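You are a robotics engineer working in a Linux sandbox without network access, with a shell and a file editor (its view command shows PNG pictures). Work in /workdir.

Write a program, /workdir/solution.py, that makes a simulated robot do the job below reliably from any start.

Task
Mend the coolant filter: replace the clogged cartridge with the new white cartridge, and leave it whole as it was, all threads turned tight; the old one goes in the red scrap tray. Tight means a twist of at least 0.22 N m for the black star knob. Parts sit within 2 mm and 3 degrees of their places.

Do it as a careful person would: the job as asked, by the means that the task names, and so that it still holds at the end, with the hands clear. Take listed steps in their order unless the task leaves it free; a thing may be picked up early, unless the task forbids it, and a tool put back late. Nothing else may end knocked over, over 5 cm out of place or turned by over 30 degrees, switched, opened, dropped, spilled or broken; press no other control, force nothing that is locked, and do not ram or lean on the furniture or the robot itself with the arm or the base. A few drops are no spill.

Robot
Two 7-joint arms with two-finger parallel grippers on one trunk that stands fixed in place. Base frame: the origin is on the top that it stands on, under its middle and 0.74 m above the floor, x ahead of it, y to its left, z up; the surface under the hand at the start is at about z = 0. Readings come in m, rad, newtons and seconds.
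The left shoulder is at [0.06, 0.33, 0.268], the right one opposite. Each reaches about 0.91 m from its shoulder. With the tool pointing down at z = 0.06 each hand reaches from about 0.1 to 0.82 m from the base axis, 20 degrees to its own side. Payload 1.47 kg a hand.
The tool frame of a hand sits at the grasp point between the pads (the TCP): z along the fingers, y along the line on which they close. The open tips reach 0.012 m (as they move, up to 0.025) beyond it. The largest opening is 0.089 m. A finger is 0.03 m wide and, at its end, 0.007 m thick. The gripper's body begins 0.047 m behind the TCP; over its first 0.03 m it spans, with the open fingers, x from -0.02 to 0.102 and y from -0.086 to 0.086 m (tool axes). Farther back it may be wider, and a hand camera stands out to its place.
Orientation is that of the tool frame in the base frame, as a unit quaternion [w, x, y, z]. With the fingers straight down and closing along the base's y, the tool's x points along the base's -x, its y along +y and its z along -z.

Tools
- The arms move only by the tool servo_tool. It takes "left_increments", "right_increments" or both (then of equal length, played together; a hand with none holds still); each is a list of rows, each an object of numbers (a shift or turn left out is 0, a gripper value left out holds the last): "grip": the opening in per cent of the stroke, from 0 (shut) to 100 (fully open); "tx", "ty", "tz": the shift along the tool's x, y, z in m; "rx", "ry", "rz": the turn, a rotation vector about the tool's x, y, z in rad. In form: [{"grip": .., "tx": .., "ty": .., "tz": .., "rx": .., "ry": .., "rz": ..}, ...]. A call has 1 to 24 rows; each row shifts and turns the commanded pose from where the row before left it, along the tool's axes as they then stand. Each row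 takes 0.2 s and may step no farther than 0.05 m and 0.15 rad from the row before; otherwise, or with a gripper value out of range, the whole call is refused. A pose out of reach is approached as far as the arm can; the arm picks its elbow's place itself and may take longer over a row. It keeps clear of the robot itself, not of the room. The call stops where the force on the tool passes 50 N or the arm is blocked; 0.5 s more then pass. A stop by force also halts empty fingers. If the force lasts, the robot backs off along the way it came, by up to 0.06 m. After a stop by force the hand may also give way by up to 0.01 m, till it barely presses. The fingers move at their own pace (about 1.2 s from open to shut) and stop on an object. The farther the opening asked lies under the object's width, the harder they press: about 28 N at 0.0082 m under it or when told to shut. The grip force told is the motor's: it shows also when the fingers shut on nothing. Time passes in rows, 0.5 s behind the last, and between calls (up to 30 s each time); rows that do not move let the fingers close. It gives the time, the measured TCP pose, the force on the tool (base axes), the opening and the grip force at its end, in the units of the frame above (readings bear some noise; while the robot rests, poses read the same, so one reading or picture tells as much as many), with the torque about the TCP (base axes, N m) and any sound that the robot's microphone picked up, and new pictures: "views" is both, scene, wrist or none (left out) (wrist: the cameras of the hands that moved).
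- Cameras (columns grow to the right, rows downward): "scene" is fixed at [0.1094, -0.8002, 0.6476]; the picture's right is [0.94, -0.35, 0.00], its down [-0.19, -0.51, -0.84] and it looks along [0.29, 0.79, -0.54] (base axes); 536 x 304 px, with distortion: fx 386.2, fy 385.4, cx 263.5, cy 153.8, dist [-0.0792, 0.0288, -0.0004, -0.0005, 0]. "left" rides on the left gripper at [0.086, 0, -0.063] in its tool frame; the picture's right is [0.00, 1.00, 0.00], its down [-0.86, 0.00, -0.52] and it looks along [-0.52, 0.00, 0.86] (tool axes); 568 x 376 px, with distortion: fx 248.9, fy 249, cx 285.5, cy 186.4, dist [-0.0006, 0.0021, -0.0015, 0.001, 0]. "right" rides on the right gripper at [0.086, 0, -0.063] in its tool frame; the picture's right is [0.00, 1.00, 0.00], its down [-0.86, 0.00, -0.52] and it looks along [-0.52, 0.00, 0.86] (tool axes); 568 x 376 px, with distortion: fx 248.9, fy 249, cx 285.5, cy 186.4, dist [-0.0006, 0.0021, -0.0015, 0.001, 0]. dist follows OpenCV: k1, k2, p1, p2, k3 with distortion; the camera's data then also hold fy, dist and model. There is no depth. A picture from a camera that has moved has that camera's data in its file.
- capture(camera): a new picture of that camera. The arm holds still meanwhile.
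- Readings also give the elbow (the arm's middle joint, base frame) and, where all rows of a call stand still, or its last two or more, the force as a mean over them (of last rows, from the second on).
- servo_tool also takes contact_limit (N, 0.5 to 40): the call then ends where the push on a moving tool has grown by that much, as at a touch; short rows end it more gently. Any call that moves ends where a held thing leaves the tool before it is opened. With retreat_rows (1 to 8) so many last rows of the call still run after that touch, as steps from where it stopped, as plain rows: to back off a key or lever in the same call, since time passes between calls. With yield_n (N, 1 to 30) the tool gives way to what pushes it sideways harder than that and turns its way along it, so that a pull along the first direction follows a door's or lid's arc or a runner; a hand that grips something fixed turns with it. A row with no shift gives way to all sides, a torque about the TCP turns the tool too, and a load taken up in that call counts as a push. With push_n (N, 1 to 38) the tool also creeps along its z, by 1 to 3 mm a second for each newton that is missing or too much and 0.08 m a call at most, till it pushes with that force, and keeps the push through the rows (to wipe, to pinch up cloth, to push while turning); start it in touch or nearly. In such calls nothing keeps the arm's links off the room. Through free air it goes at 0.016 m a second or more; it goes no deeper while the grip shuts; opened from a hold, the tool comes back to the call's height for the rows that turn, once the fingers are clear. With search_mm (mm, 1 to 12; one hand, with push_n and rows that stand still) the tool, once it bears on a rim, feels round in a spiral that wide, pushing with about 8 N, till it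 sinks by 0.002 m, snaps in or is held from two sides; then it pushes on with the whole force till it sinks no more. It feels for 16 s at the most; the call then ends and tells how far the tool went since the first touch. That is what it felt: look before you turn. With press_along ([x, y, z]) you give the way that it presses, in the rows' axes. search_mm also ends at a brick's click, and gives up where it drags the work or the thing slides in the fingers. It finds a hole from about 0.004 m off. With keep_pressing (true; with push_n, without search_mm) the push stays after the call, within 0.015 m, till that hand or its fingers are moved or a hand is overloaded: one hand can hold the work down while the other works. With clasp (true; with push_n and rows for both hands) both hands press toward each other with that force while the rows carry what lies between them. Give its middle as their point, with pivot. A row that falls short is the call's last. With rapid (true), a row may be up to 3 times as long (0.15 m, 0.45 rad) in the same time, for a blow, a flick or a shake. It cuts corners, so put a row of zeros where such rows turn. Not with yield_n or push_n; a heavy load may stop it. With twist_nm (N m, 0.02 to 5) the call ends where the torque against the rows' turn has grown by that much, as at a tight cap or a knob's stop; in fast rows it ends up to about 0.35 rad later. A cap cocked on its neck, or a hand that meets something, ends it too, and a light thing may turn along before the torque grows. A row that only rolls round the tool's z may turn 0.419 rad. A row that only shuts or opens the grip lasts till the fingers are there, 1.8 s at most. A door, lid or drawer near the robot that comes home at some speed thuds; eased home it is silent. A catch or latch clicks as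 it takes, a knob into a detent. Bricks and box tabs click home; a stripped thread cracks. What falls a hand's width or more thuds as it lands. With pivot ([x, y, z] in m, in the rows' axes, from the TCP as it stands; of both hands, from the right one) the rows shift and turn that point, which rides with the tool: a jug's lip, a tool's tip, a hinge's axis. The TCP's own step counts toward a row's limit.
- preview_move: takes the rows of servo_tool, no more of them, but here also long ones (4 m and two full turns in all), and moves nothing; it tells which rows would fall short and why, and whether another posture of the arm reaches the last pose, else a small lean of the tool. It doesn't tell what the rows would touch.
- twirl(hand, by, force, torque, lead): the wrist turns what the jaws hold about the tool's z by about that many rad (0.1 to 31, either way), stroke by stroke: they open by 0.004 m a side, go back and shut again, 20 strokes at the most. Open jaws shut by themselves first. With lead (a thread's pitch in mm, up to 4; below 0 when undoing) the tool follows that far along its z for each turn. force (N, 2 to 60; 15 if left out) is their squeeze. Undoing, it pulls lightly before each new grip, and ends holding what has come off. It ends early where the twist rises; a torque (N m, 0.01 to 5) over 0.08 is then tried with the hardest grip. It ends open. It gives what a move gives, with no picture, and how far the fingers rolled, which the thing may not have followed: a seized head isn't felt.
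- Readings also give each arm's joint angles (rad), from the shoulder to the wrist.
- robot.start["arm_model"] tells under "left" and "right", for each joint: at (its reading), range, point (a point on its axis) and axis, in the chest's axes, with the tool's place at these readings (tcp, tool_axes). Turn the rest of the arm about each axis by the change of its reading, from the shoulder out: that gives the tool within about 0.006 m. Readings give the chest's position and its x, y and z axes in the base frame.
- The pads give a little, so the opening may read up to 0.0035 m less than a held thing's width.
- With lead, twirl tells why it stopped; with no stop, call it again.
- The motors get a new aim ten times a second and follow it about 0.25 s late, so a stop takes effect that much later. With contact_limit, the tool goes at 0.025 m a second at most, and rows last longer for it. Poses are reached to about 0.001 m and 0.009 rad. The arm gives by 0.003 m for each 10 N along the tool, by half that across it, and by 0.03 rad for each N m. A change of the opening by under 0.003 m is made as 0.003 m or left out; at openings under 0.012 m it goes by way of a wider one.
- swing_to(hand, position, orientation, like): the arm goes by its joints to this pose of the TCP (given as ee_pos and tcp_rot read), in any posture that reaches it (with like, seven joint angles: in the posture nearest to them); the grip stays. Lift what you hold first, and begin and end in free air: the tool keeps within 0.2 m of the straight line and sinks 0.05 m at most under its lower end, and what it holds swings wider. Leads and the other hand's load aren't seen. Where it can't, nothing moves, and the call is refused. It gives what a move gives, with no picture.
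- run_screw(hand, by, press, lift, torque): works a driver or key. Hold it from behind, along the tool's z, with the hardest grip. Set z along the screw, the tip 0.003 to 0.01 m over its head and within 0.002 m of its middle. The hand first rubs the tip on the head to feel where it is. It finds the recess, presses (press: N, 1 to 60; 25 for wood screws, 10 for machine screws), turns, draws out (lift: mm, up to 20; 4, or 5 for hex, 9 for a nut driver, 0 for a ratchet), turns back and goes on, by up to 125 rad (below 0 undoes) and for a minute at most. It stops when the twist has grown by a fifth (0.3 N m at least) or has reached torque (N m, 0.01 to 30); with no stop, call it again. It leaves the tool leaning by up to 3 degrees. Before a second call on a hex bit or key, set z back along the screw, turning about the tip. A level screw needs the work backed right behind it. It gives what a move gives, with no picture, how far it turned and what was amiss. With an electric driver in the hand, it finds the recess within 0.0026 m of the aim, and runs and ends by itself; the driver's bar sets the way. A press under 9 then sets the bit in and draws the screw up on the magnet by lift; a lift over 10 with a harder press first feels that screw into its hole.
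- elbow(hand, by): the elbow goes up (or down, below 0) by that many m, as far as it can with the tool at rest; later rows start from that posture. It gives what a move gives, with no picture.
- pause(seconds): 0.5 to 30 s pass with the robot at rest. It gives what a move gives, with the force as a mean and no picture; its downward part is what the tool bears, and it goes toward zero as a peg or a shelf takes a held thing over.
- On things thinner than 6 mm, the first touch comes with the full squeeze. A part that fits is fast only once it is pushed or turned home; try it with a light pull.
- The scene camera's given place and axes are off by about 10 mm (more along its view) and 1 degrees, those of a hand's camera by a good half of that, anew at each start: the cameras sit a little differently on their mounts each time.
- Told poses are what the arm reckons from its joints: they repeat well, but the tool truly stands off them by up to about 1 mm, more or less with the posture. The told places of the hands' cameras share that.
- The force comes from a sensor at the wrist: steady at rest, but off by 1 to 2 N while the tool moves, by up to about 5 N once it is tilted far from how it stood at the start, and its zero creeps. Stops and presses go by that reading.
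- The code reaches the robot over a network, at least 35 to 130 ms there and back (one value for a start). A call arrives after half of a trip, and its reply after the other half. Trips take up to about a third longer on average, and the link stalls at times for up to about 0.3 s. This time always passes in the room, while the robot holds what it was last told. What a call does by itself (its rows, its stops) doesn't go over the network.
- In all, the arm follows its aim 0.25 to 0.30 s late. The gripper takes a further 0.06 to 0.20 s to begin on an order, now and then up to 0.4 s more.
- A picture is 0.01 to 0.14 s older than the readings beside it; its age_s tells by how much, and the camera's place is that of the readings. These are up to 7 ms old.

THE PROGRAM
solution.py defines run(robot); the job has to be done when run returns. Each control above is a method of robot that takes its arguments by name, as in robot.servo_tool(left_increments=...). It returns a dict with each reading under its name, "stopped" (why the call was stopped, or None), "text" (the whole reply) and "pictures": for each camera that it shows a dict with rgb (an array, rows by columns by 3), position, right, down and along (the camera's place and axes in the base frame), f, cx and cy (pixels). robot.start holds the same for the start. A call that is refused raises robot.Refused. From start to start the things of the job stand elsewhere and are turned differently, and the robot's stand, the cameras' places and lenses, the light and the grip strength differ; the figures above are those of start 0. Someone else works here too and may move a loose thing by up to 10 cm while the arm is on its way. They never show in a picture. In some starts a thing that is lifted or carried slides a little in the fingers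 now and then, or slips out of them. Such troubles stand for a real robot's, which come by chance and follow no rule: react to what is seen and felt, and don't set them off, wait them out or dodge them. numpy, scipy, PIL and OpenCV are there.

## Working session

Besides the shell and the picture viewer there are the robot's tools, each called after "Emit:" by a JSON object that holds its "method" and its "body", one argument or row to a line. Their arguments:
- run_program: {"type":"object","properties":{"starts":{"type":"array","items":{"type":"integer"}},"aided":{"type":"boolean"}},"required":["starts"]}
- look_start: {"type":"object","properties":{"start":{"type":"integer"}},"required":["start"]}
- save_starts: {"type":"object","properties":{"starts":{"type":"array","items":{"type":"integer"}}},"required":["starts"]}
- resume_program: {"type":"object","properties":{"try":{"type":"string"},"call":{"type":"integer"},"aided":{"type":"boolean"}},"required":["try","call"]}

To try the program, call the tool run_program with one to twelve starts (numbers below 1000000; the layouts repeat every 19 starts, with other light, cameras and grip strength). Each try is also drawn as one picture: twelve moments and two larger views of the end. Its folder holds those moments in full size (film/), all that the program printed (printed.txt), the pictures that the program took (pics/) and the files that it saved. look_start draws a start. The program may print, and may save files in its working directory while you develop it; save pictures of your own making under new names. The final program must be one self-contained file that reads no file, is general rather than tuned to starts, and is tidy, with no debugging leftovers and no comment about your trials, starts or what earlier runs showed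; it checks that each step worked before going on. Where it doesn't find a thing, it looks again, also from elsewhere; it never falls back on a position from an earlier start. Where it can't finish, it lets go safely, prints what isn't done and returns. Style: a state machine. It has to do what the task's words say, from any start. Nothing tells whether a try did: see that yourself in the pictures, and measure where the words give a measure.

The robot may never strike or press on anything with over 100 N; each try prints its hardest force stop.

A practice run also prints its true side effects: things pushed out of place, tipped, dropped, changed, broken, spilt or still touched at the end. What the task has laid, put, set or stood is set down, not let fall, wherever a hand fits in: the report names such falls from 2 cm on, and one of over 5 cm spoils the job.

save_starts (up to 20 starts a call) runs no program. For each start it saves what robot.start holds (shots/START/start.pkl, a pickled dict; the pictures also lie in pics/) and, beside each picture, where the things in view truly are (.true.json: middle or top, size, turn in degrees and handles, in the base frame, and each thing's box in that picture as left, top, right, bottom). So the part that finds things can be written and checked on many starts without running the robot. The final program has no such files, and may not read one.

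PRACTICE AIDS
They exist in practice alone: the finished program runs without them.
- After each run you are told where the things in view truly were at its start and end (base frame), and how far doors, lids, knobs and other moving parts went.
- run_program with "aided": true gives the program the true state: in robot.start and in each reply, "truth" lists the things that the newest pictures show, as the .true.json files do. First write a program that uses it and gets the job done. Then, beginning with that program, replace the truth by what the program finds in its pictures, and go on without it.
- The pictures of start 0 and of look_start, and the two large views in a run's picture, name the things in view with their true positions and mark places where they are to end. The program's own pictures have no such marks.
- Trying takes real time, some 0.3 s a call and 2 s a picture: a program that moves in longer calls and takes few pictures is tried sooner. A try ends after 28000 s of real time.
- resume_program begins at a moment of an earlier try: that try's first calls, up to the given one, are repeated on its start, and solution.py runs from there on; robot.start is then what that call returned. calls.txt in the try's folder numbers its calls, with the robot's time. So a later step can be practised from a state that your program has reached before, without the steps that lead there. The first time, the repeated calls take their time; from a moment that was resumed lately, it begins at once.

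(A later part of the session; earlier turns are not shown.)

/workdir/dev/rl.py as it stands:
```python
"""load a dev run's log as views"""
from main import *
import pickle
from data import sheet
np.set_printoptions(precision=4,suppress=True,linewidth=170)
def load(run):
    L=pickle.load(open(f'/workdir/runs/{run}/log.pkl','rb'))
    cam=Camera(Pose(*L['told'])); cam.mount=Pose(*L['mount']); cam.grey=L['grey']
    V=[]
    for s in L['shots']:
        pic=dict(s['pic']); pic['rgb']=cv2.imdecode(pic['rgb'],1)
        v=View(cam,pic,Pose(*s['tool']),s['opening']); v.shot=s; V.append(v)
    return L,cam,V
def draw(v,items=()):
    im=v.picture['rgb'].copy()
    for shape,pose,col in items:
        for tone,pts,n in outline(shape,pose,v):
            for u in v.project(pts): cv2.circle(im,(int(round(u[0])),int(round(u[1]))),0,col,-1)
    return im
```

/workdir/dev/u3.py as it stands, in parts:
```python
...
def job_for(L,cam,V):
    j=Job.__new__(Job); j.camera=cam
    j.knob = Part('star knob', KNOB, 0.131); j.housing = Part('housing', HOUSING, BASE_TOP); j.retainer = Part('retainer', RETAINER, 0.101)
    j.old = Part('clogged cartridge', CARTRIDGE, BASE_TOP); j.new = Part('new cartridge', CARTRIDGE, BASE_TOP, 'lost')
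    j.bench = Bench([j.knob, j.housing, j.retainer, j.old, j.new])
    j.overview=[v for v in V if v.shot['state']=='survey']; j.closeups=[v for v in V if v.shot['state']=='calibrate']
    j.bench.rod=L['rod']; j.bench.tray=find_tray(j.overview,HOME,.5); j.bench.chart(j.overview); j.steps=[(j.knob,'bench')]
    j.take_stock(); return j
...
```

```bash
cd /workdir/dev; sed -i 's/j=Job.__new__(Job); j.camera=cam$/j=Job.__new__(Job); j.camera=cam; j.tries=0/' u3.py; python smoke.py; grep -E "survey|calibrate|take_stock|rod |ranked" ../runs/024_*/full.txt | cut -c1-250
```

```text
star knob 0 grasp pitch 0.0 release 0.0 -> rest 0 0 hover cpu 0.1
star knob 51 grasp pitch 0.26 release 0.89 -> rest 0 0 hover cpu 0.0
star knob 90 grasp pitch 0.26 release 1.13 -> rest 0 0 hover cpu 0.0
star knob 180 grasp pitch -0.5 release 1.07 -> rest 90 90 hover cpu 0.2
housing 0 grasp pitch 0.0 release 0.0 -> rest 0 0 hover cpu 0.1
housing 90 grasp pitch 0.26 release 1.13 -> rest 0 0 hover cpu 0.0
housing 180 grasp pitch -0.5 release 1.07 -> rest 90 90 hover cpu 0.2
retainer 0 grasp pitch 0.0 release 0.0 -> rest 0 0 hover cpu 0.1
retainer 121 grasp pitch 0.26 release 1.13 -> rest 0 0 hover cpu 0.0
retainer 180 grasp pitch 0.0 release 1.03 -> rest 121 121 hover cpu 0.2
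clogged cartridge 0 grasp pitch 0.0 release 0.0 -> rest 0 0 hover cpu 0.1
clogged cartridge 90 grasp pitch 0.0 release 1.13 -> rest 0 0 hover cpu 0.0
../runs/024_start57/full.txt: survey      star knob         t    61 cpu  5.5 [ 0.271  0.12   0.379 -4.01  -0.001] w 0.0888 j [0.7, 0.1, 0.5, 1.5, -0.0, 1.6, 2.0]
../runs/024_start57/full.txt: calibrate   star knob         t    92 cpu  1.7 [ 0.214 -0.054  0.189 -0.079  0.   ] w 0.0888 j [1.3, -0.5, -0.3, 2.6, -0.1, 1.0, -1.9]
../runs/024_start57/full.txt:    ranked 1.90 [ 0.13  -0.182  0.032] tilt 0.0 err [-0.1, -0.1, -0.0] true tilt 0
../runs/024_start57/full.txt:    rod [ 0.21   -0.0502  0.    ] [-0.0, -0.2] mount [-0.0035 -0.0008 -0.0073  0.0073  0.0056  0.0016] tray [0.31  0.125 0.   ] [0.309, 0.128, 0.018] new bench [ 0.13  -0.182  0.032] tilt 0.0 err [-0.1, -0.1, -0.0] true t
../runs/024_start57/full.txt: take_stock  star knob         t    92 cpu  9.8 [ 0.214 -0.054  0.189 -0.079  0.   ] w 0.0888 j [1.3, -0.5, -0.3, 2.6, -0.1, 1.0, -1.9]
../runs/024_start57/full.txt:    on_rod #20 [ 0.21  -0.05   0.143] tilt 0.0 err [-0.0, -0.3, -0.4] true tilt 0 over seat 0.2
../runs/024_start61/full.txt: survey      star knob         t    69 cpu  5.6 [ 0.271  0.12   0.38  -4.01  -0.001] w 0.0889 j [0.7, 0.1, 0.5, 1.5, -0.0, 1.6, 2.0]
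../runs/024_start61/full.txt: calibrate   star knob         t   103 cpu  1.8 [ 0.26  -0.152  0.189 -0.413 -0.   ] w 0.0889 j [1.1, -0.7, -0.3, 2.7, -0.2, 1.1, -1.8]
../runs/024_start61/full.txt:    ranked 1.94 [ 0.22  -0.273  0.032] tilt 0.0 err [0.1, 0.5, -0.0] true tilt 0
../runs/024_start61/full.txt:    rod [ 0.26   -0.1498  0.    ] [-0.0, 0.2] mount [ 0.0014 -0.0026  0.003  -0.0047 -0.0134 -0.0132] tray [0.305 0.045 0.   ] [0.306, 0.047, 0.018] new bench [ 0.22  -0.273  0.032] tilt 0.0 err [0.1, 0.5, -0.0] true tilt
../runs/024_start61/full.txt: take_stock  star knob         t   103 cpu  9.5 [ 0.26  -0.152  0.189 -0.413 -0.   ] w 0.0889 j [1.1, -0.7, -0.3, 2.7, -0.2, 1.1, -1.8]
../runs/024_start61/full.txt:    on_rod #20 [ 0.26  -0.15   0.143] tilt 0.0 err [-0.0, 0.2, -0.5] true tilt 0 over seat 0.1
```

Emit:
{"method": "run_program", "body": {
  "starts": [57,61,62,67],
  "aided": true
}}

```text
start 57: the program ran to its end; ended at 463 s after 152 calls; force stops 0; side effects: none; picture: runs/025_start57/film.png
truly, at the start (base frame, m): white cartridge middle [0.13, -0.182, 0.032], turned -103.0 degrees; blue filter housing middle [0.21, -0.05, 0.087], turned -90.0 degrees; black star knob middle [0.21, -0.05, 0.143], turned -90.0 degrees; scrap top [0.309, 0.128, 0.004], turned -104.0 degrees; red scrap tray middle [0.309, 0.128, 0.018], turned -104.0 degrees; leaflet middle [0.578, -0.141, 0.133], turned -86.0 degrees
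truly, at the end (base frame, m): white cartridge middle [0.13, -0.182, 0.032], turned -103.0 degrees; blue filter housing middle [0.21, -0.05, 0.087], turned -90.0 degrees; black star knob middle [0.472, -0.246, 0.014], turned 135.0 degrees; scrap top [0.309, 0.128, 0.004], turned -104.0 degrees; leaflet middle [0.578, -0.141, 0.133], turned -86.0 degrees
star knob: the arm fell short
star knob: the arm fell short
star knob: the arm fell short
star knob: the arm fell short
star knob: the arm fell short
star knob: the arm fell short
star knob: the arm fell short
star knob: the arm fell short
star knob: the arm fell short
star knob: the arm fell short
star knob: the arm fell short
Not done: star knob off the filter, housing off the filter, retainer off the filter, clogged cartridge into the tray, new cartridge onto the filter, retainer onto the filter, housing onto the filter, star knob onto the filter, knob tightened.

start 61: the program ran to its end; ended at 1417 s after 591 calls; force stops 0; side effects: none; picture: runs/025_start61/film.png
truly, at the start (base frame, m): white cartridge middle [0.22, -0.274, 0.032], turned -176.0 degrees; blue filter housing middle [0.26, -0.15, 0.087], turned -90.0 degrees; black star knob middle [0.26, -0.15, 0.143], turned -90.0 degrees; scrap top [0.306, 0.047, 0.004], turned -122.0 degrees; leaflet middle [0.549, -0.056, 0.133], turned -97.0 degrees; red scrap tray middle [0.306, 0.047, 0.018], turned -122.0 degrees
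truly, at the end (base frame, m): white cartridge middle [0.26, -0.15, 0.074], turned -140.0 degrees; blue filter housing middle [0.26, -0.15, 0.087], turned -116.0 degrees; black star knob middle [0.26, -0.15, 0.142], turned -124.0 degrees; clogged cartridge middle [0.308, 0.043, 0.025], turned -112.0 degrees; scrap top [0.306, 0.047, 0.004], turned -122.0 degrees; leaflet middle [0.549, -0.056, 0.133], turned -97.0 degrees; red scrap tray middle [0.306, 0.047, 0.018], turned -122.0 degrees
star knob: there is no clear way to the place
star knob: the arm fell short
star knob: the arm fell short
star knob: the arm fell short
star knob: the arm fell short
star knob: the arm fell short
star knob: the arm fell short
star knob: the arm fell short
star knob: the arm fell short
star knob: the arm fell short
housing: there is no clear way to the place
retainer: the arm fell short
retainer: it found no way there; nothing moved
new cartridge: there is no clear way to the place
Done: the new cartridge is in, the knob is tight and the clogged cartridge is in the tray.

start 62: the program ran to its end; ended at 1675 s after 840 calls; force stops 0; side effects: none; picture: runs/025_start62/film.png
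truly, at the start (base frame, m): white cartridge middle [0.282, -0.161, 0.032], turned -173.0 degrees; blue filter housing middle [0.21, -0.15, 0.087], turned -90.0 degrees; black star knob middle [0.21, -0.15, 0.143], turned -90.0 degrees; scrap top [0.173, 0.123, 0.004], turned -124.0 degrees; leaflet middle [0.482, -0.186, 0.133], turned -71.0 degrees
truly, at the end (base frame, m): white cartridge middle [0.282, -0.161, 0.032], turned -173.0 degrees; yellow retainer middle [0.21, -0.15, 0.112], turned -90.0 degrees; blue filter housing middle [0.193, -0.334, 0.028], turned -180.0 degrees; black star knob middle [0.319, -0.4, 0.012], turned -54.0 degrees; clogged cartridge middle [0.21, -0.15, 0.074], turned -90.0 degrees; scrap top [0.173, 0.123, 0.004], turned -124.0 degrees; blue soft jaw middle [0.46, -0.77, 0.012], turned -83.0 degrees; ear defenders middle [0.62, -0.65, 0.041], turned -80.0 degrees
housing: there is no clear way to the place
housing: there is no clear way to the place
housing: there is no clear way to the place
housing: there is no clear way to the place
housing: there is no clear way to the place
housing: there is no clear way to the place
housing: there is no clear way to the place
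housing: there is no clear way to the place
housing: there is no clear way to the place
housing: there is no clear way to the place
housing: there is no clear way to the place
Not done: housing off the filter, retainer off the filter, clogged cartridge into the tray, new cartridge onto the filter, retainer onto the filter, housing onto the filter, star knob onto the filter, knob tightened.

start 67: the program ran to its end; ended at 1312 s after 539 calls; force stops 0; side effects: none; picture: runs/025_start67/film.png
truly, at the start (base frame, m): white cartridge middle [0.118, -0.021, 0.032], turned 145.0 degrees; blue filter housing middle [0.16, -0.15, 0.087], turned -90.0 degrees; black star knob middle [0.16, -0.15, 0.143], turned -90.0 degrees; scrap top [0.216, 0.123, 0.004], turned -99.0 degrees; leaflet middle [0.444, -0.067, 0.133], turned -81.0 degrees; red scrap tray middle [0.216, 0.123, 0.018], turned -99.0 degrees
truly, at the end (base frame, m): blue filter housing middle [0.16, -0.149, 0.087], turned -97.0 degrees; black star knob middle [0.16, -0.15, 0.142], turned 57.0 degrees; clogged cartridge middle [0.217, 0.121, 0.024], turned -90.0 degrees; scrap top [0.216, 0.123, 0.004], turned -99.0 degrees; leaflet middle [0.444, -0.067, 0.133], turned -81.0 degrees
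retainer: there is no clear way to the place
new cartridge: it is not where it was set down
Done: the new cartridge is in, the knob is tight and the clogged cartridge is in the tray.
```

```bash
cd /workdir/runs; grep -hE "PLANT|DRAW" 025_*/full.txt | cut -c1-200; echo; sed -n '/unscrew/,$p' 025_start57/full.txt | cut -c1-260 | head -40; echo; sed -n '/PLANT housing/,$p' 025_start62/full.txt | cut -c1-300 | head -50
```

```text
  PLANT star knob tilt 50 touched True -4.3 hand [46.4, 7.5, -0.5] part [39.3, -4.9] tilt 51 across 116
  PLANT star knob tilt 49 touched True -3.9 hand [12.5, 2.4, 0.5] part [6.7, -3.2] tilt 51 across -40
  PLANT clogged cartridge tilt 91 touched True -4.6 hand [38.9, -7.3, 0.8] part [34.6, -5.6] tilt 90 across -27
  PLANT star knob tilt 0 touched True 0.5 hand [7.9, -48.1, 0.0] part [7.1, -46.4] tilt 0 across -66
  PLANT star knob tilt 50 touched True -4.0 hand [-18.9, 14.8, -3.8] part [-8.4, 4.9] tilt 0 across 15
  PLANT star knob tilt 0 touched True 0.3 hand [-27.3, 20.4, 0.0] part [-25.1, 19.6] tilt 0 across -129
    DRAW clogged cartridge [ 0.265 -0.143  0.021] hand [32.0, -23.5]

 unscrew     star knob         t   299 cpu  0.1 [ 0.209 -0.05   0.173  1.574 -0.006] w 0.0348 j [2.2, -0.9, -1.0, 2.6, -0.8, 1.2, -3.0]
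 lift        star knob         t   300 cpu  0.0 [ 0.209 -0.05   0.19   1.574 -0.006] w 0.0348 j [2.1, -0.9, -0.9, 2.6, -0.7, 1.3, -3.0]
      travel load [16, 15, 27] z [19, 19, 19, 19, 18, 18, 17, 16, 14, 12, 12, 12, 9, 6, 6, 6, 6, 6, 6, 6, 6, 6, 6, 6, 5, 5, 5, 5, 5, 5, 5, 5, 5]
      hover [ 0.419 -0.257  0.024 -1.885  1.13 ] room 19
    spot #21 [ 0.426 -0.238  0.015] tilt 50.3 err [-0.3, -0.1, 0.8] true tilt 51 share 0.85
      hover [ 0.424 -0.242  0.06  -1.89   0.   ] room 20
  PLANT star knob tilt 50 touched True -4.3 hand [46.4, 7.5, -0.5] part [39.3, -4.9] tilt 51 across 116
    spot #23 [ 0.465 -0.243  0.014] tilt 49.4 err [0.3, 0.2, 0.5] true tilt 51 share 0.77
      hover [ 0.463 -0.246  0.06  -5.431  0.   ] room -16
  PLANT star knob tilt 49 touched True -3.9 hand [12.5, 2.4, 0.5] part [6.7, -3.2] tilt 51 across -40
 plant       star knob         t   370 cpu  2.2 [ 0.475 -0.244  0.25  -5.429 -0.003] w 0.0888 j [2.2, 0.4, -2.1, 2.2, 0.3, 1.2, 2.2]
    ranked 1.56 [ 0.472 -0.246  0.014] tilt 50.6 err [-0.2, 0.2, 0.3] true tilt 51
 search      star knob         t   396 cpu 13.5 [ 0.478 -0.24   0.24  -5.031  0.348] w 0.0888 j [1.7, 0.1, -1.4, 2.0, -0.2, 1.4, 2.3]
      travel TIGHT [34, 32, -3] z [24, 24, 24, 24, 24, 24, 24, 24, 24, 24, 24, 24, 24, 24, 24, 24, 24, 24, 24, 24, 24, 24, 24, 24, 21, 19, 16, 13, 11, 8]
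      hover [ 0.462 -0.256  0.03  -2.364  0.8  ] room -16
    spot #28 [ 0.471 -0.245  0.014] tilt 50.0 err [-0.9, 0.6, 0.1] true tilt 51 share 0.86
 locate      star knob         t   426 cpu  0.8 [ 0.462 -0.256  0.08  -2.365  0.799] w 0.06 j [1.6, -0.8, -1.6, 2.8, 0.6, -0.3, -1.7]
      travel TIGHT [20, 25, -1] z [10, 12, 12, 12, 12, 12, 12, 12, 12, 12, 12, 12, 12, 12, 12, 12, 12, 12, 12, 12, 12, 12, 12, 12, 12, 12, 12, 12, 12, 12, 10, 8]
 draw_clear  star knob         t   438 cpu  0.1 [ 0.45  -0.253  0.122 -5.178  0.113] w 0.0184 j [-2.8, -0.4, 3.0, 1.8, 3.1, -1.0, -0.8]
star knob: the arm fell short
 recover     star knob         t   445 cpu  0.0 [ 0.45  -0.253  0.25  -5.179  0.115] w 0.0596 j [-2.8, -0.3, 3.0, 1.6, 3.1, -1.3, -0.8]
 reset_posture star knob         t   447 cpu  0.0 [ 0.45  -0.254  0.362 -5.176  0.131] w 0.0596 j [-2.8, -0.3, 3.0, 1.2, 3.1, -1.6, -0.9]
star knob: the arm fell short
 recover     star knob         t   448 cpu  0.0 [ 0.45  -0.255  0.362 -5.176  0.133] w 0.0596 j [-2.8, -0.4, 3.0, 1.2, 3.1, -1.7, -0.9]
 reset_posture star knob         t   448 cpu  0.0 [ 0.45  -0.255  0.362 -5.177  0.14 ] w 0.0596 j [-2.8, -0.4, 3.0, 1.2, 3.1, -1.7, -0.9]
star knob: the arm fell short
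 recover     star knob         t   449 cpu  0.0 [ 0.45  -0.255  0.362 -5.177  0.14 ] w 0.0596 j [-2.8, -0.4, 3.0, 1.2, 3.1, -1.7, -0.9]
 reset_posture star knob         t   450 cpu  0.0 [ 0.45  -0.255  0.362 -5.177  0.14 ] w 0.0596 j [-2.8, -0.4, 3.0, 1.2, 3.1, -1.7, -0.9]
star knob: the arm fell short
 recover     star knob         t   451 cpu  0.0 [ 0.45  -0.255  0.362 -5.177  0.14 ] w 0.0596 j [-2.8, -0.4, 3.0, 1.2, 3.1, -1.6, -0.9]
 reset_posture star knob         t   452 cpu  0.0 [ 0.449 -0.256  0.362 -5.177  0.14 ] w 0.0596 j [-2.8, -0.4, 3.0, 1.2, 3.1, -1.6, -0.9]
star knob: the arm fell short
 recover     star knob         t   452 cpu  0.0 [ 0.449 -0.256  0.362 -5.177  0.14 ] w 0.0596 j [-2.8, -0.3, 3.0, 1.2, 3.1, -1.6, -0.9]
 reset_posture star knob         t   453 cpu  0.0 [ 0.448 -0.256  0.363 -5.177  0.14 ] w 0.0596 j [-2.8, -0.3, 3.0, 1.2, 3.1, -1.6, -0.9]
star knob: the arm fell short
 recover     star knob         t   454 cpu  0.0 [ 0.448 -0.256  0.363 -5.177  0.14 ] w 0.0596 j [-2.8, -0.3, 3.0, 1.2, 3.1, -1.6, -0.9]
 reset_posture star knob         t   455 cpu  0.0 [ 0.448 -0.256  0.364 -5.177  0.14 ] w 0.0596 j [-2.8, -0.3, 3.0, 1.2, 3.1, -1.6, -0.9]
star knob: the arm fell short
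 recover     star knob         t   455 cpu  0.0 [ 0.448 -0.256  0.364 -5.177  0.14 ] w 0.0596 j [-2.8, -0.3, 3.0, 1.2, 3.1, -1.6, -0.9]
 reset_posture star knob         t   456 cpu  0.0 [ 0.447 -0.256  0.363 -5.177  0.14 ] w 0.0596 j [-2.8, -0.3, 3.0, 1.2, 3.1, -1.6, -0.9]
```

```bash
cd /workdir/runs; grep -v "no reach" 025_start62/full.txt | sed -n '/lift        housing/,$p' | cut -c1-260 | head -24; grep "no reach" 025_start62/full.txt | cut -c1-300 | awk 'NR%25==1' | head; echo; grep -v "no reach" 025_start61/full.txt | sed -n '/PLANT star/,$p' | cut -c1-220 | head -30; grep "no reach" 025_start61/full.txt | cut -c1-300 | head -5
```

```text
 lift        housing           t   424 cpu  0.0 [ 0.211 -0.15   0.236 -0.315  0.001] w 0.056 j [0.8, -0.9, 0.1, 2.7, 0.0, 1.3, -2.0]
      travel load [26, 18, 33] z [24, 24, 24, 24, 23, 21, 18, 15, 12, 11, 10, 10, 10, 10, 9, 9, 8]
      hover [ 0.195 -0.38   0.058 -1.571  1.13 ] room 23
    spot #31 [ 0.192 -0.334  0.027] tilt 89.0 err [-0.8, -0.4, -1.2] true tilt 90 share 0.97
 plant       housing           t   437 cpu  0.8 [ 0.196 -0.38   0.108 -1.573  1.131] w 0.0316 j [0.5, -0.4, -1.6, 2.7, 0.2, 1.4, -2.7]
housing: there is no clear way to the place
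 recover     housing           t   446 cpu  0.0 [ 0.196 -0.38   0.25  -1.573  1.131] w 0.0824 j [-0.1, -0.7, -1.0, 2.6, 0.2, 1.8, -2.3]
 reset_posture housing           t   450 cpu  0.0 [ 0.27  -0.099  0.38   0.002 -0.   ] w 0.0824 j [0.9, -0.5, -0.0, 2.1, -0.0, 1.6, -2.3]
 locate      housing           t   450 cpu  0.0 [ 0.27  -0.099  0.38   0.002 -0.   ] w 0.0824 j [0.9, -0.5, -0.0, 2.1, -0.0, 1.6, -2.3]
    ranked 1.72 [ 0.192 -0.335  0.027] tilt 90.3 err [-0.5, -1.0, -0.7] true tilt 90
 search      housing           t   471 cpu  3.4 [ 0.192 -0.334  0.344 -5.273  0.349] w 0.0888 j [0.3, -1.0, 0.0, 2.4, -0.2, 2.0, 2.4]
 locate      housing           t   475 cpu  0.2 [ 0.192 -0.334  0.343 -5.272  0.348] w 0.082 j [0.3, -1.0, 0.0, 2.4, -0.2, 2.0, 2.4]
housing: there is no clear way to the place
 recover     housing           t   477 cpu  0.0 [ 0.192 -0.334  0.343 -5.272  0.348] w 0.082 j [0.3, -1.0, 0.0, 2.4, -0.2, 2.0, 2.4]
 reset_posture housing           t   484 cpu  0.0 [ 0.27  -0.1    0.38  -0.    -0.002] w 0.082 j [0.9, -0.5, -0.1, 2.1, -0.0, 1.6, -2.3]
 locate      housing           t   484 cpu  0.0 [ 0.27  -0.1    0.38  -0.    -0.002] w 0.082 j [0.9, -0.5, -0.1, 2.1, -0.0, 1.6, -2.3]
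    ranked 1.52 [ 0.192 -0.335  0.025] tilt 91.3 err [-0.6, -0.5, -2.7] true tilt 90
 search      housing           t   505 cpu  4.2 [ 0.192 -0.335  0.344 -5.281  0.35 ] w 0.0888 j [0.3, -1.0, 0.0, 2.4, -0.2, 2.0, 2.4]
 locate      housing           t   510 cpu  0.2 [ 0.192 -0.335  0.344 -5.28   0.35 ] w 0.082 j [0.3, -1.0, 0.0, 2.4, -0.2, 2.0, 2.4]
housing: there is no clear way to the place
 recover     housing           t   512 cpu  0.0 [ 0.192 -0.335  0.344 -5.28   0.351] w 0.082 j [0.3, -1.0, 0.0, 2.4, -0.2, 2.0, 2.4]
 reset_posture housing           t   519 cpu  0.0 [ 0.27  -0.1    0.38   0.004  0.   ] w 0.082 j [0.9, -0.5, -0.1, 2.1, -0.0, 1.6, -2.3]
 locate      housing           t   519 cpu  0.0 [ 0.27  -0.1    0.38   0.004  0.   ] w 0.082 j [0.9, -0.5, -0.1, 2.1, -0.0, 1.6, -2.3]
    ranked 1.36 [ 0.193 -0.335  0.026] tilt 91.8 err [-0.5, -0.6, -2.3] true tilt 90
      no reach [ 0.19 -0.34  0.08 -1.57  0.  ] (row 19: the arm would meet the robot's body; short by 0.024 m and 0.0 rad; no clear posture reaches the last pose from here; it does with the tool turned by [0.0, 0.262, 0.0] rad about the base axes)
      no reach [ 0.19 -0.34  0.04 -4.72  0.26] right hand would fall short: row 10, 11, 12, 13, 14, 15, 16 (row 10: the arm would meet the robot's body; short by 0.02 m and 0.0 rad; no clear posture reaches the last pose from here)
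      no reach [ 0.19 -0.34  0.04 -1.58 -0.26] right hand would fall short: row 21, 22, 23, 24 (row 21: the arm would meet the robot's body; short by 0.059 m and 0.0 rad; no clear posture reaches the last pose from here)
      no reach [ 0.19 -0.34  0.04 -4.72  0.5 ] right hand would fall short: row 19, 20, 21, 22, 23, 24 (row 19: the arm would meet the robot's body; short by 0.02 m and 0.0 rad; no clear posture reaches the last pose from here)
      no reach [ 0.19 -0.34  0.04 -1.57  0.26] row 22: the arm would meet the robot's body; short by 0.065 m and 0.0 rad; no clear posture reaches the last pose from here; it does with the tool turned by [0.0, 0.506, 0.14] rad about the base axes)
      no reach [ 0.19 -0.33  0.03 -4.71  0.8 ] right hand would fall short: row 19, 20, 21, 22, 23, 24 (row 19: the arm would meet the robot's body; short by 0.017 m and 0.0 rad; no clear posture reaches the last pose from here)

      no reach [ 0.15 -0.41  0.06 -1.91  0.  ] ow 18: the arm would meet the robot's body; short by 0.006 m and 0.0 rad; no clear posture reaches the last pose from here; it does with the tool turned by [0.087, 0.244, 0.0] rad about the base axes)
      no reach [ 0.15 -0.41  0.06 -5.05  0.  ] ow 21: the arm would meet the robot's body; short by 0.016 m and 0.0 rad; no clear posture reaches the last pose from here; it does with the tool turned by [0.087, 0.244, 0.0] rad about the base axes)
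      no reach [ 0.18 -0.41  0.08 -1.88  0.  ] right hand would fall short: row 13 (row 13: joint 2, 4 at its end (1 is at the shoulder); short by 0.011 m and 0.0 rad; another posture of the arm reaches the last pose)
      no reach [ 0.18 -0.41  0.08 -5.02  0.  ] would fall short: row 12, 13, 14, 15, 16, 17, 18, 19, 20, 21, 22, 23, 24 (row 12: the arm would meet the robot's body; short by 0.002 m and 0.105 rad; another posture of the arm reaches the last pose)
      no reach [ 0.17 -0.42  0.03 -1.89  1.13] right hand would fall short: row 12, 13 (row 12: joint 2, 4 at its end (1 is at the shoulder); short by 0.004 m and 0.175 rad; another posture of the arm reaches the last pose)
```

```bash
cd /workdir/runs; grep -v "no reach" 025_start61/full.txt | sed -n '/unscrew/,$p' | grep -vE "gap |twirl|regauge|travel load" | cut -c1-170 | uniq | awk '!/recover|reset_posture/' | head -120
```

```text
 unscrew     star knob         t   314 cpu  0.1 [ 0.261 -0.15   0.175  1.31   0.007] w 0.0348 j [1.8, -1.1, -0.9, 2.7, -0.8, 1.4, -3.0]
 lift        star knob         t   316 cpu  0.0 [ 0.261 -0.15   0.189  1.31   0.007] w 0.0348 j [1.7, -1.0, -0.8, 2.7, -0.7, 1.4, -3.1]
      hover [ 0.15  -0.427  0.024 -1.885  1.13 ] room 19
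    spot #21 [ 0.156 -0.407  0.015] tilt 50.3 err [0.2, -0.7, 0.8] true tilt 51 share 0.84
 plant       star knob         t   333 cpu  1.4 [ 0.149 -0.426  0.074 -1.89   1.13 ] w 0.0187 j [0.1, -0.8, -1.8, 2.7, -0.3, 1.4, -2.3]
star knob: there is no clear way to the place
 locate      star knob         t   347 cpu  0.0 [ 0.27 -0.1   0.38  0.   -0.  ] w 0.0593 j [0.9, -0.5, -0.0, 2.1, -0.0, 1.6, -2.3]
 search      star knob         t   362 cpu  0.1 [ 0.156 -0.407  0.322 -3.814  0.347] w 0.0889 j [-1.7, -1.7, 0.1, 2.7, 0.4, 1.9, -0.8]
star knob: the arm fell short
 locate      star knob         t   368 cpu  0.0 [ 0.27  -0.1    0.38   0.002  0.002] w 0.0889 j [0.9, -0.5, -0.0, 2.1, -0.0, 1.6, -2.3]
 search      star knob         t   383 cpu  0.1 [ 0.157 -0.407  0.32  -3.816  0.348] w 0.0889 j [-1.7, -1.7, 0.1, 2.7, 0.4, 1.9, -0.8]
star knob: the arm fell short
 locate      star knob         t   388 cpu  0.0 [ 0.27  -0.1    0.38   0.002 -0.006] w 0.0889 j [0.9, -0.5, -0.0, 2.1, -0.0, 1.6, -2.3]
 search      star knob         t   403 cpu  0.1 [ 0.156 -0.407  0.321 -3.816  0.344] w 0.0889 j [-1.7, -1.7, 0.1, 2.7, 0.4, 1.9, -0.8]
star knob: the arm fell short
 locate      star knob         t   409 cpu  0.0 [ 0.27  -0.1    0.38   0.002 -0.   ] w 0.0889 j [0.9, -0.5, -0.0, 2.1, -0.0, 1.6, -2.3]
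 search      star knob         t   423 cpu  0.1 [ 0.156 -0.406  0.321 -3.814  0.35 ] w 0.0889 j [-1.7, -1.7, 0.1, 2.7, 0.4, 1.9, -0.8]
star knob: the arm fell short
 locate      star knob         t   429 cpu  0.0 [ 0.27  -0.1    0.38   0.004 -0.   ] w 0.0889 j [0.9, -0.5, -0.0, 2.1, -0.0, 1.6, -2.3]
 search      star knob         t   444 cpu  0.1 [ 0.156 -0.406  0.321 -3.816  0.349] w 0.0889 j [-1.7, -1.7, 0.1, 2.7, 0.4, 1.9, -0.8]
star knob: the arm fell short
 locate      star knob         t   449 cpu  0.0 [ 0.27  -0.099  0.38   0.004  0.006] w 0.0889 j [0.9, -0.5, -0.0, 2.1, -0.0, 1.6, -2.3]
 search      star knob         t   464 cpu  0.1 [ 0.156 -0.408  0.32  -3.819  0.345] w 0.0889 j [-1.7, -1.7, 0.1, 2.7, 0.4, 1.9, -0.8]
star knob: the arm fell short
 locate      star knob         t   470 cpu  0.0 [ 0.27  -0.099  0.38   0.     0.   ] w 0.0889 j [0.9, -0.5, -0.0, 2.1, -0.0, 1.6, -2.3]
 search      star knob         t   485 cpu  0.1 [ 0.157 -0.406  0.321 -3.815  0.352] w 0.0889 j [-1.7, -1.7, 0.1, 2.7, 0.4, 1.9, -0.8]
star knob: the arm fell short
 locate      star knob         t   491 cpu  0.0 [ 0.27  -0.1    0.38  -0.002 -0.004] w 0.0889 j [0.9, -0.5, -0.0, 2.1, -0.0, 1.6, -2.3]
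 search      star knob         t   505 cpu  0.1 [ 0.157 -0.406  0.321 -3.813  0.346] w 0.0889 j [-1.7, -1.7, 0.1, 2.7, 0.4, 1.9, -0.8]
star knob: the arm fell short
 locate      star knob         t   511 cpu  0.0 [ 0.27  -0.1    0.38   0.002  0.   ] w 0.0889 j [0.9, -0.5, -0.0, 2.1, -0.0, 1.6, -2.3]
 search      star knob         t   526 cpu  0.1 [ 0.156 -0.407  0.32  -3.816  0.345] w 0.0889 j [-1.7, -1.7, 0.1, 2.7, 0.4, 1.9, -0.8]
star knob: the arm fell short
 locate      star knob         t   531 cpu  0.0 [ 0.27  -0.1    0.38   0.004  0.002] w 0.0889 j [0.9, -0.5, -0.0, 2.1, -0.0, 1.6, -2.3]
    ranked 1.76 [ 0.156 -0.406  0.014] tilt 50.7 err [0.4, -0.2, 0.3] true tilt 51
 search      star knob         t   554 cpu 11.3 [ 0.156 -0.407  0.35  -5.916  0.351] w 0.0889 j [-0.4, -1.0, 0.1, 2.4, -0.2, 2.0, 2.3]
      hover [ 0.151 -0.419  0.03  -1.935  0.8  ] room 15
    spot #34 [ 0.157 -0.406  0.015] tilt 49.8 err [0.6, -0.3, 0.6] true tilt 51 share 0.88
 locate      star knob         t   581 cpu  1.1 [ 0.151 -0.42   0.08  -1.935  0.8  ] w 0.0601 j [-1.3, -0.3, -0.2, 2.9, 0.3, 1.3, -2.9]
      hover [ 0.152 -0.42   0.03  -1.897  0.8  ] room 16
 grasp       star knob         t   588 cpu  0.1 [ 0.152 -0.42   0.03  -1.897  0.8  ] w 0.0348 j [-1.2, -0.1, -0.2, 2.9, 0.4, 1.0, -3.0]
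 lift        star knob         t   589 cpu  0.0 [ 0.152 -0.42   0.055 -1.898  0.8  ] w 0.0348 j [-1.2, -0.2, -0.2, 2.9, 0.4, 1.1, -2.9]
      hover [ 0.339 -0.338  0.033 -1.257 -0.073] room 52
    spot #36 [ 0.342 -0.343  0.011] tilt 0.0 err [0.6, 0.5, -0.6] true tilt 0 share 0.84
 set_down    star knob         t   600 cpu  0.8 [ 0.34  -0.338  0.087 -1.256 -0.075] w 0.0601 j [-0.6, -0.5, 0.7, 2.9, 0.4, 0.7, -2.2]
      hover [ 0.26  -0.15   0.12  -0.314  0.   ] room 53
    on_rod #37 [ 0.26  -0.15   0.086] tilt 0.0 err [0.1, 0.2, -0.5] true tilt 0 over seat 0.3
 locate      housing           t   609 cpu  0.2 [ 0.26  -0.15   0.17  -0.313  0.001] w 0.0819 j [0.6, -0.7, 0.2, 2.8, 0.1, 1.0, -2.2]
      hover [ 0.26  -0.15   0.12  -0.314  0.   ] room 54
 grasp       housing           t   615 cpu  0.0 [ 0.26  -0.15   0.12  -0.314  0.001] w 0.0559 j [0.6, -0.6, 0.2, 2.9, 0.1, 0.8, -2.2]
 lift        housing           t   616 cpu  0.0 [ 0.26  -0.15   0.236 -0.314  0.001] w 0.0559 j [0.6, -0.7, 0.1, 2.6, 0.1, 1.2, -2.2]
      hover [ 0.156 -0.439  0.058 -1.885  1.13 ] room 25
    spot #38 [ 0.18  -0.405  0.027] tilt 90.3 err [0.8, -0.1, -1.1] true tilt 90 share 0.94
 plant       housing           t   631 cpu  0.8 [ 0.156 -0.439  0.107 -1.89   1.13 ] w 0.0304 j [-1.3, 0.1, -0.2, 2.6, 0.4, 1.5, -3.0]
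housing: there is no clear way to the place
 locate      housing           t   645 cpu  0.0 [ 0.27  -0.1    0.38  -0.002 -0.   ] w 0.0816 j [0.9, -0.5, -0.0, 2.1, -0.0, 1.6, -2.3]
    ranked 1.75 [ 0.179 -0.406  0.025] tilt 89.3 err [-0.1, -0.8, -2.6] true tilt 90
 search      housing           t   670 cpu  2.5 [ 0.18  -0.405  0.24  -5.803  0.35 ] w 0.0889 j [-0.5, -1.1, 0.2, 2.8, -0.1, 1.7, 2.3]
      hover [ 0.175 -0.419  0.034 -1.888  0.8  ] room 24
    spot #42 [ 0.179 -0.405  0.028] tilt 89.4 err [0.3, -0.4, 0.1] true tilt 90 share 0.95
 locate      housing           t   686 cpu  0.6 [ 0.175 -0.419  0.084 -1.887  0.8  ] w 0.0816 j [-1.1, -0.3, -0.2, 2.9, 0.4, 1.2, -2.8]
      hover [ 0.174 -0.421  0.033 -1.884  1.13 ] room 25
 grasp       housing           t   693 cpu  0.1 [ 0.174 -0.421  0.033 -1.884  1.131] w 0.0556 j [-1.4, 0.3, -0.0, 2.7, 0.5, 1.3, -3.1]
 lift        housing           t   694 cpu  0.0 [ 0.174 -0.421  0.058 -1.885  1.132] w 0.0559 j [-1.4, 0.2, -0.0, 2.7, 0.4, 1.4, -3.0]
      hover [ 0.477 -0.375  0.06  -0.942 -0.435] room 26
    spot #44 [ 0.498 -0.404  0.044] tilt 0.0 err [0.9, -0.4, -0.8] true tilt 0 share 0.95
 set_down    housing           t   708 cpu  1.2 [ 0.477 -0.375  0.113 -0.939 -0.436] w 0.0816 j [-1.1, -0.2, 1.1, 2.6, -0.4, 0.4, -1.8]
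      hover [ 0.26  -0.15   0.137 -0.314  0.   ] room 67
    on_rod #45 [ 0.26  -0.149  0.111] tilt 0.0 err [0.0, 0.5, -1.0] true tilt 0 over seat -0.7
 locate      retainer          t   720 cpu  0.2 [ 0.26  -0.15   0.187 -0.314 -0.001] w 0.0476 j [0.5, -0.7, 0.2, 2.7, 0.2, 1.1, -2.2]
      hover [ 0.26  -0.149  0.137 -0.314  0.   ] room 67
 grasp       retainer          t   725 cpu  0.0 [ 0.26  -0.149  0.137 -0.314 -0.   ] w 0.0216 j [0.5, -0.6, 0.2, 2.8, 0.2, 0.9, -2.2]
 lift        retainer          t   726 cpu  0.0 [ 0.26  -0.15   0.195 -0.314  0.001] w 0.0216 j [0.5, -0.7, 0.2, 2.7, 0.2, 1.1, -2.2]
 plant       retainer          t   758 cpu  0.5 [ 0.143  0.077  0.201 -3.459  1.126] w 0.0213 j [-1.2, -0.3, 3.0, 2.0, -0.8, 1.6, 2.4]
retainer: the arm fell short
retainer: it found no way there; nothing moved
      hover [ 0.3   -0.48   0.036 -1.571  0.   ] room 70
    spot #46 [ 0.301 -0.48   0.011] tilt 0.0 err [0.5, -0.1, -0.3] true tilt 0 share 0.96
 set_down    retainer          t   812 cpu  0.8 [ 0.301 -0.479  0.084 -1.564 -0.001] w 0.0476 j [-2.3, 1.7, 1.8, 2.7, -1.4, 1.8, -1.2]
      hover [ 0.26  -0.15   0.108 -0.314  0.   ] room 39
    on_rod #47 [ 0.26  -0.15   0.074] tilt 0.0 err [0.1, 0.4, 0.0] true tilt 0 over seat 0.0
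 locate      clogged cartridge t   824 cpu  0.2 [ 0.26  -0.15   0.158 -0.316 -0.004] w 0.0663 j [-2.1, 0.7, 2.9, 2.8, -0.2, 1.0, -1.9]
      hover [ 0.26  -0.15   0.108 -0.314  0.   ] room 39
 grasp       clogged cartridge t   831 cpu  0.0 [ 0.26  -0.15   0.108 -0.314  0.001] w 0.0416 j [-2.0, 0.6, 2.6, 2.9, -0.4, 0.8, -1.8]
 lift        clogged cartridge t   834 cpu  0.0 [ 0.26  -0.149  0.223 -0.315  0.001] w 0.0416 j [-2.3, 0.7, 3.0, 2.7, -0.1, 1.2, -2.0]
      hover [ 0.126 -0.094  0.047 -2.827  1.13 ] room 7
    spot #48 [ 0.145 -0.076  0.021] tilt 90.8 err [0.4, 0.6, -0.1] true tilt 90 share 0.85
      hover [ 0.147 -0.076  0.067  0.3    0.   ] room 40
  PLANT clogged cartridge tilt 91 touched True -4.6 hand [38.9, -7.3, 0.8] part [34.6, -5.6] tilt 90 across -27
    spot #50 [ 0.18  -0.082  0.021] tilt 90.1 err [0.3, 0.4, -0.3] true tilt 90 share 0.79
 plant       clogged cartridge t   886 cpu  2.0 [ 0.186 -0.082  0.25   0.3   -0.   ] w 0.0889 j [-1.4, 0.8, 2.6, 2.6, -0.4, 1.3, -2.0]
    ranked 1.52 [ 0.18  -0.082  0.021] tilt 89.6 err [0.4, 0.0, -0.2] true tilt 90
 search      clogged cartridge t   905 cpu  9.6 [ 0.18  -0.082  0.24  -4.121  0.351] w 0.0889 j [-1.6, 0.5, 2.9, 2.5, -0.3, 1.5, 2.5]
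      hover [ 0.176 -0.083  0.033 -2.856  0.5  ] room 7
    spot #54 [ 0.181 -0.081  0.02 ] tilt 89.6 err [0.8, 0.5, -0.5] true tilt 90 share 0.75
 locate      clogged cartridge t   923 cpu  0.8 [ 0.176 -0.083  0.083 -2.856  0.499] w 0.0668 j [-1.3, 0.6, 2.5, 3.0, -1.2, 0.8, 2.0]
      hover [ 0.176 -0.083  0.033 -2.858  0.5  ] room 6
 grasp       clogged cartridge t   930 cpu  0.1 [ 0.176 -0.083  0.033 -2.856  0.499] w 0.0421 j [-1.2, 0.3, 2.4, 3.0, -1.5, 0.6, 2.3]
 lift        clogged cartridge t   933 cpu  0.0 [ 0.176 -0.083  0.058 -2.856  0.498] w 0.0421 j [-1.4, 0.4, 2.7, 3.0, -1.3, 0.6, 2.1]
      hover [ 0.309  0.044  0.037 -0.314  0.481] room 22
    tray #56 [0.305 0.05  0.   ] [0.306, 0.047, 0.018]
    spot #57 [0.308 0.043 0.025] tilt 89.5 err [0.4, -0.1, -0.2] true tilt 90 share 0.84
    tray #58 [0.305 0.05  0.   ] [0.306, 0.047, 0.018]
 discard     clogged cartridge t   951 cpu  1.2 [ 0.31   0.044  0.205 -0.314  0.481] w 0.0663 j [0.1, 0.2, 0.7, 2.0, 0.3, 1.3, -2.2]
      hover [ 0.22  -0.274  0.066 -0.942  0.   ] room 20
    spot #59 [ 0.22  -0.273  0.032] tilt 0.0 err [-0.2, 0.6, 0.0] true tilt 0 share 0.94
 locate      new cartridge     t   957 cpu  1.0 [ 0.22  -0.273  0.116 -0.944 -0.   ] w 0.0663 j [0.0, -1.2, 0.4, 3.1, 0.4, 1.2, -2.2]
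      hover [ 0.22  -0.273  0.066 -0.942  0.   ] room 20
 grasp       new cartridge     t   965 cpu  0.2 [ 0.22  -0.273  0.066 -0.943 -0.   ] w 0.0416 j [1.1, -1.6, -1.2, 3.2, -1.2, 1.6, -1.1]
 lift        new cartridge     t   967 cpu  0.0 [ 0.219 -0.273  0.091 -0.939 -0.   ] w 0.0416 j [0.9, -1.4, -0.9, 3.2, -0.9, 1.4, -1.3]
      hover [ 0.223 -0.294  0.048 -0.942  1.13 ] room 30
    spot #61 [ 0.206 -0.277  0.021] tilt 89.4 err [0.8, 0.5, -0.1] true tilt 90 share 0.94
 plant       new cartridge     t   984 cpu  1.2 [ 0.223 -0.294  0.098 -0.944  1.132] w 0.0221 j [-0.2, 0.1, -0.2, 2.6, 0.5, 1.5, -3.0]
new cartridge: there is no clear way to the place
 locate      new cartridge     t   996 cpu  0.0 [ 0.27  -0.1    0.38  -0.002 -0.   ] w 0.0676 j [0.9, -0.5, -0.0, 2.1, -0.0, 1.6, -2.3]
    ranked 1.77 [ 0.205 -0.278  0.021] tilt 90.2 err [-0.0, -0.2, -0.2] true tilt 90
 search      new cartridge     t  1018 cpu 10.0 [ 0.206 -0.277  0.24  -4.896  0.35 ] w 0.0884 j [0.4, -1.0, 0.2, 2.7, -0.1, 1.6, 2.3]
      hover [ 0.206 -0.279  0.034 -0.946  0.26 ] room 18
    spot #65 [ 0.205 -0.278  0.021] tilt 89.5 err [0.5, 0.4, 0.2] true tilt 90 share 0.95
 locate      new cartridge     t  1042 cpu  0.9 [ 0.206 -0.279  0.084 -0.946  0.26 ] w 0.0676 j [-0.2, -1.0, 0.4, 3.2, 0.6, 1.2, -2.5]
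```

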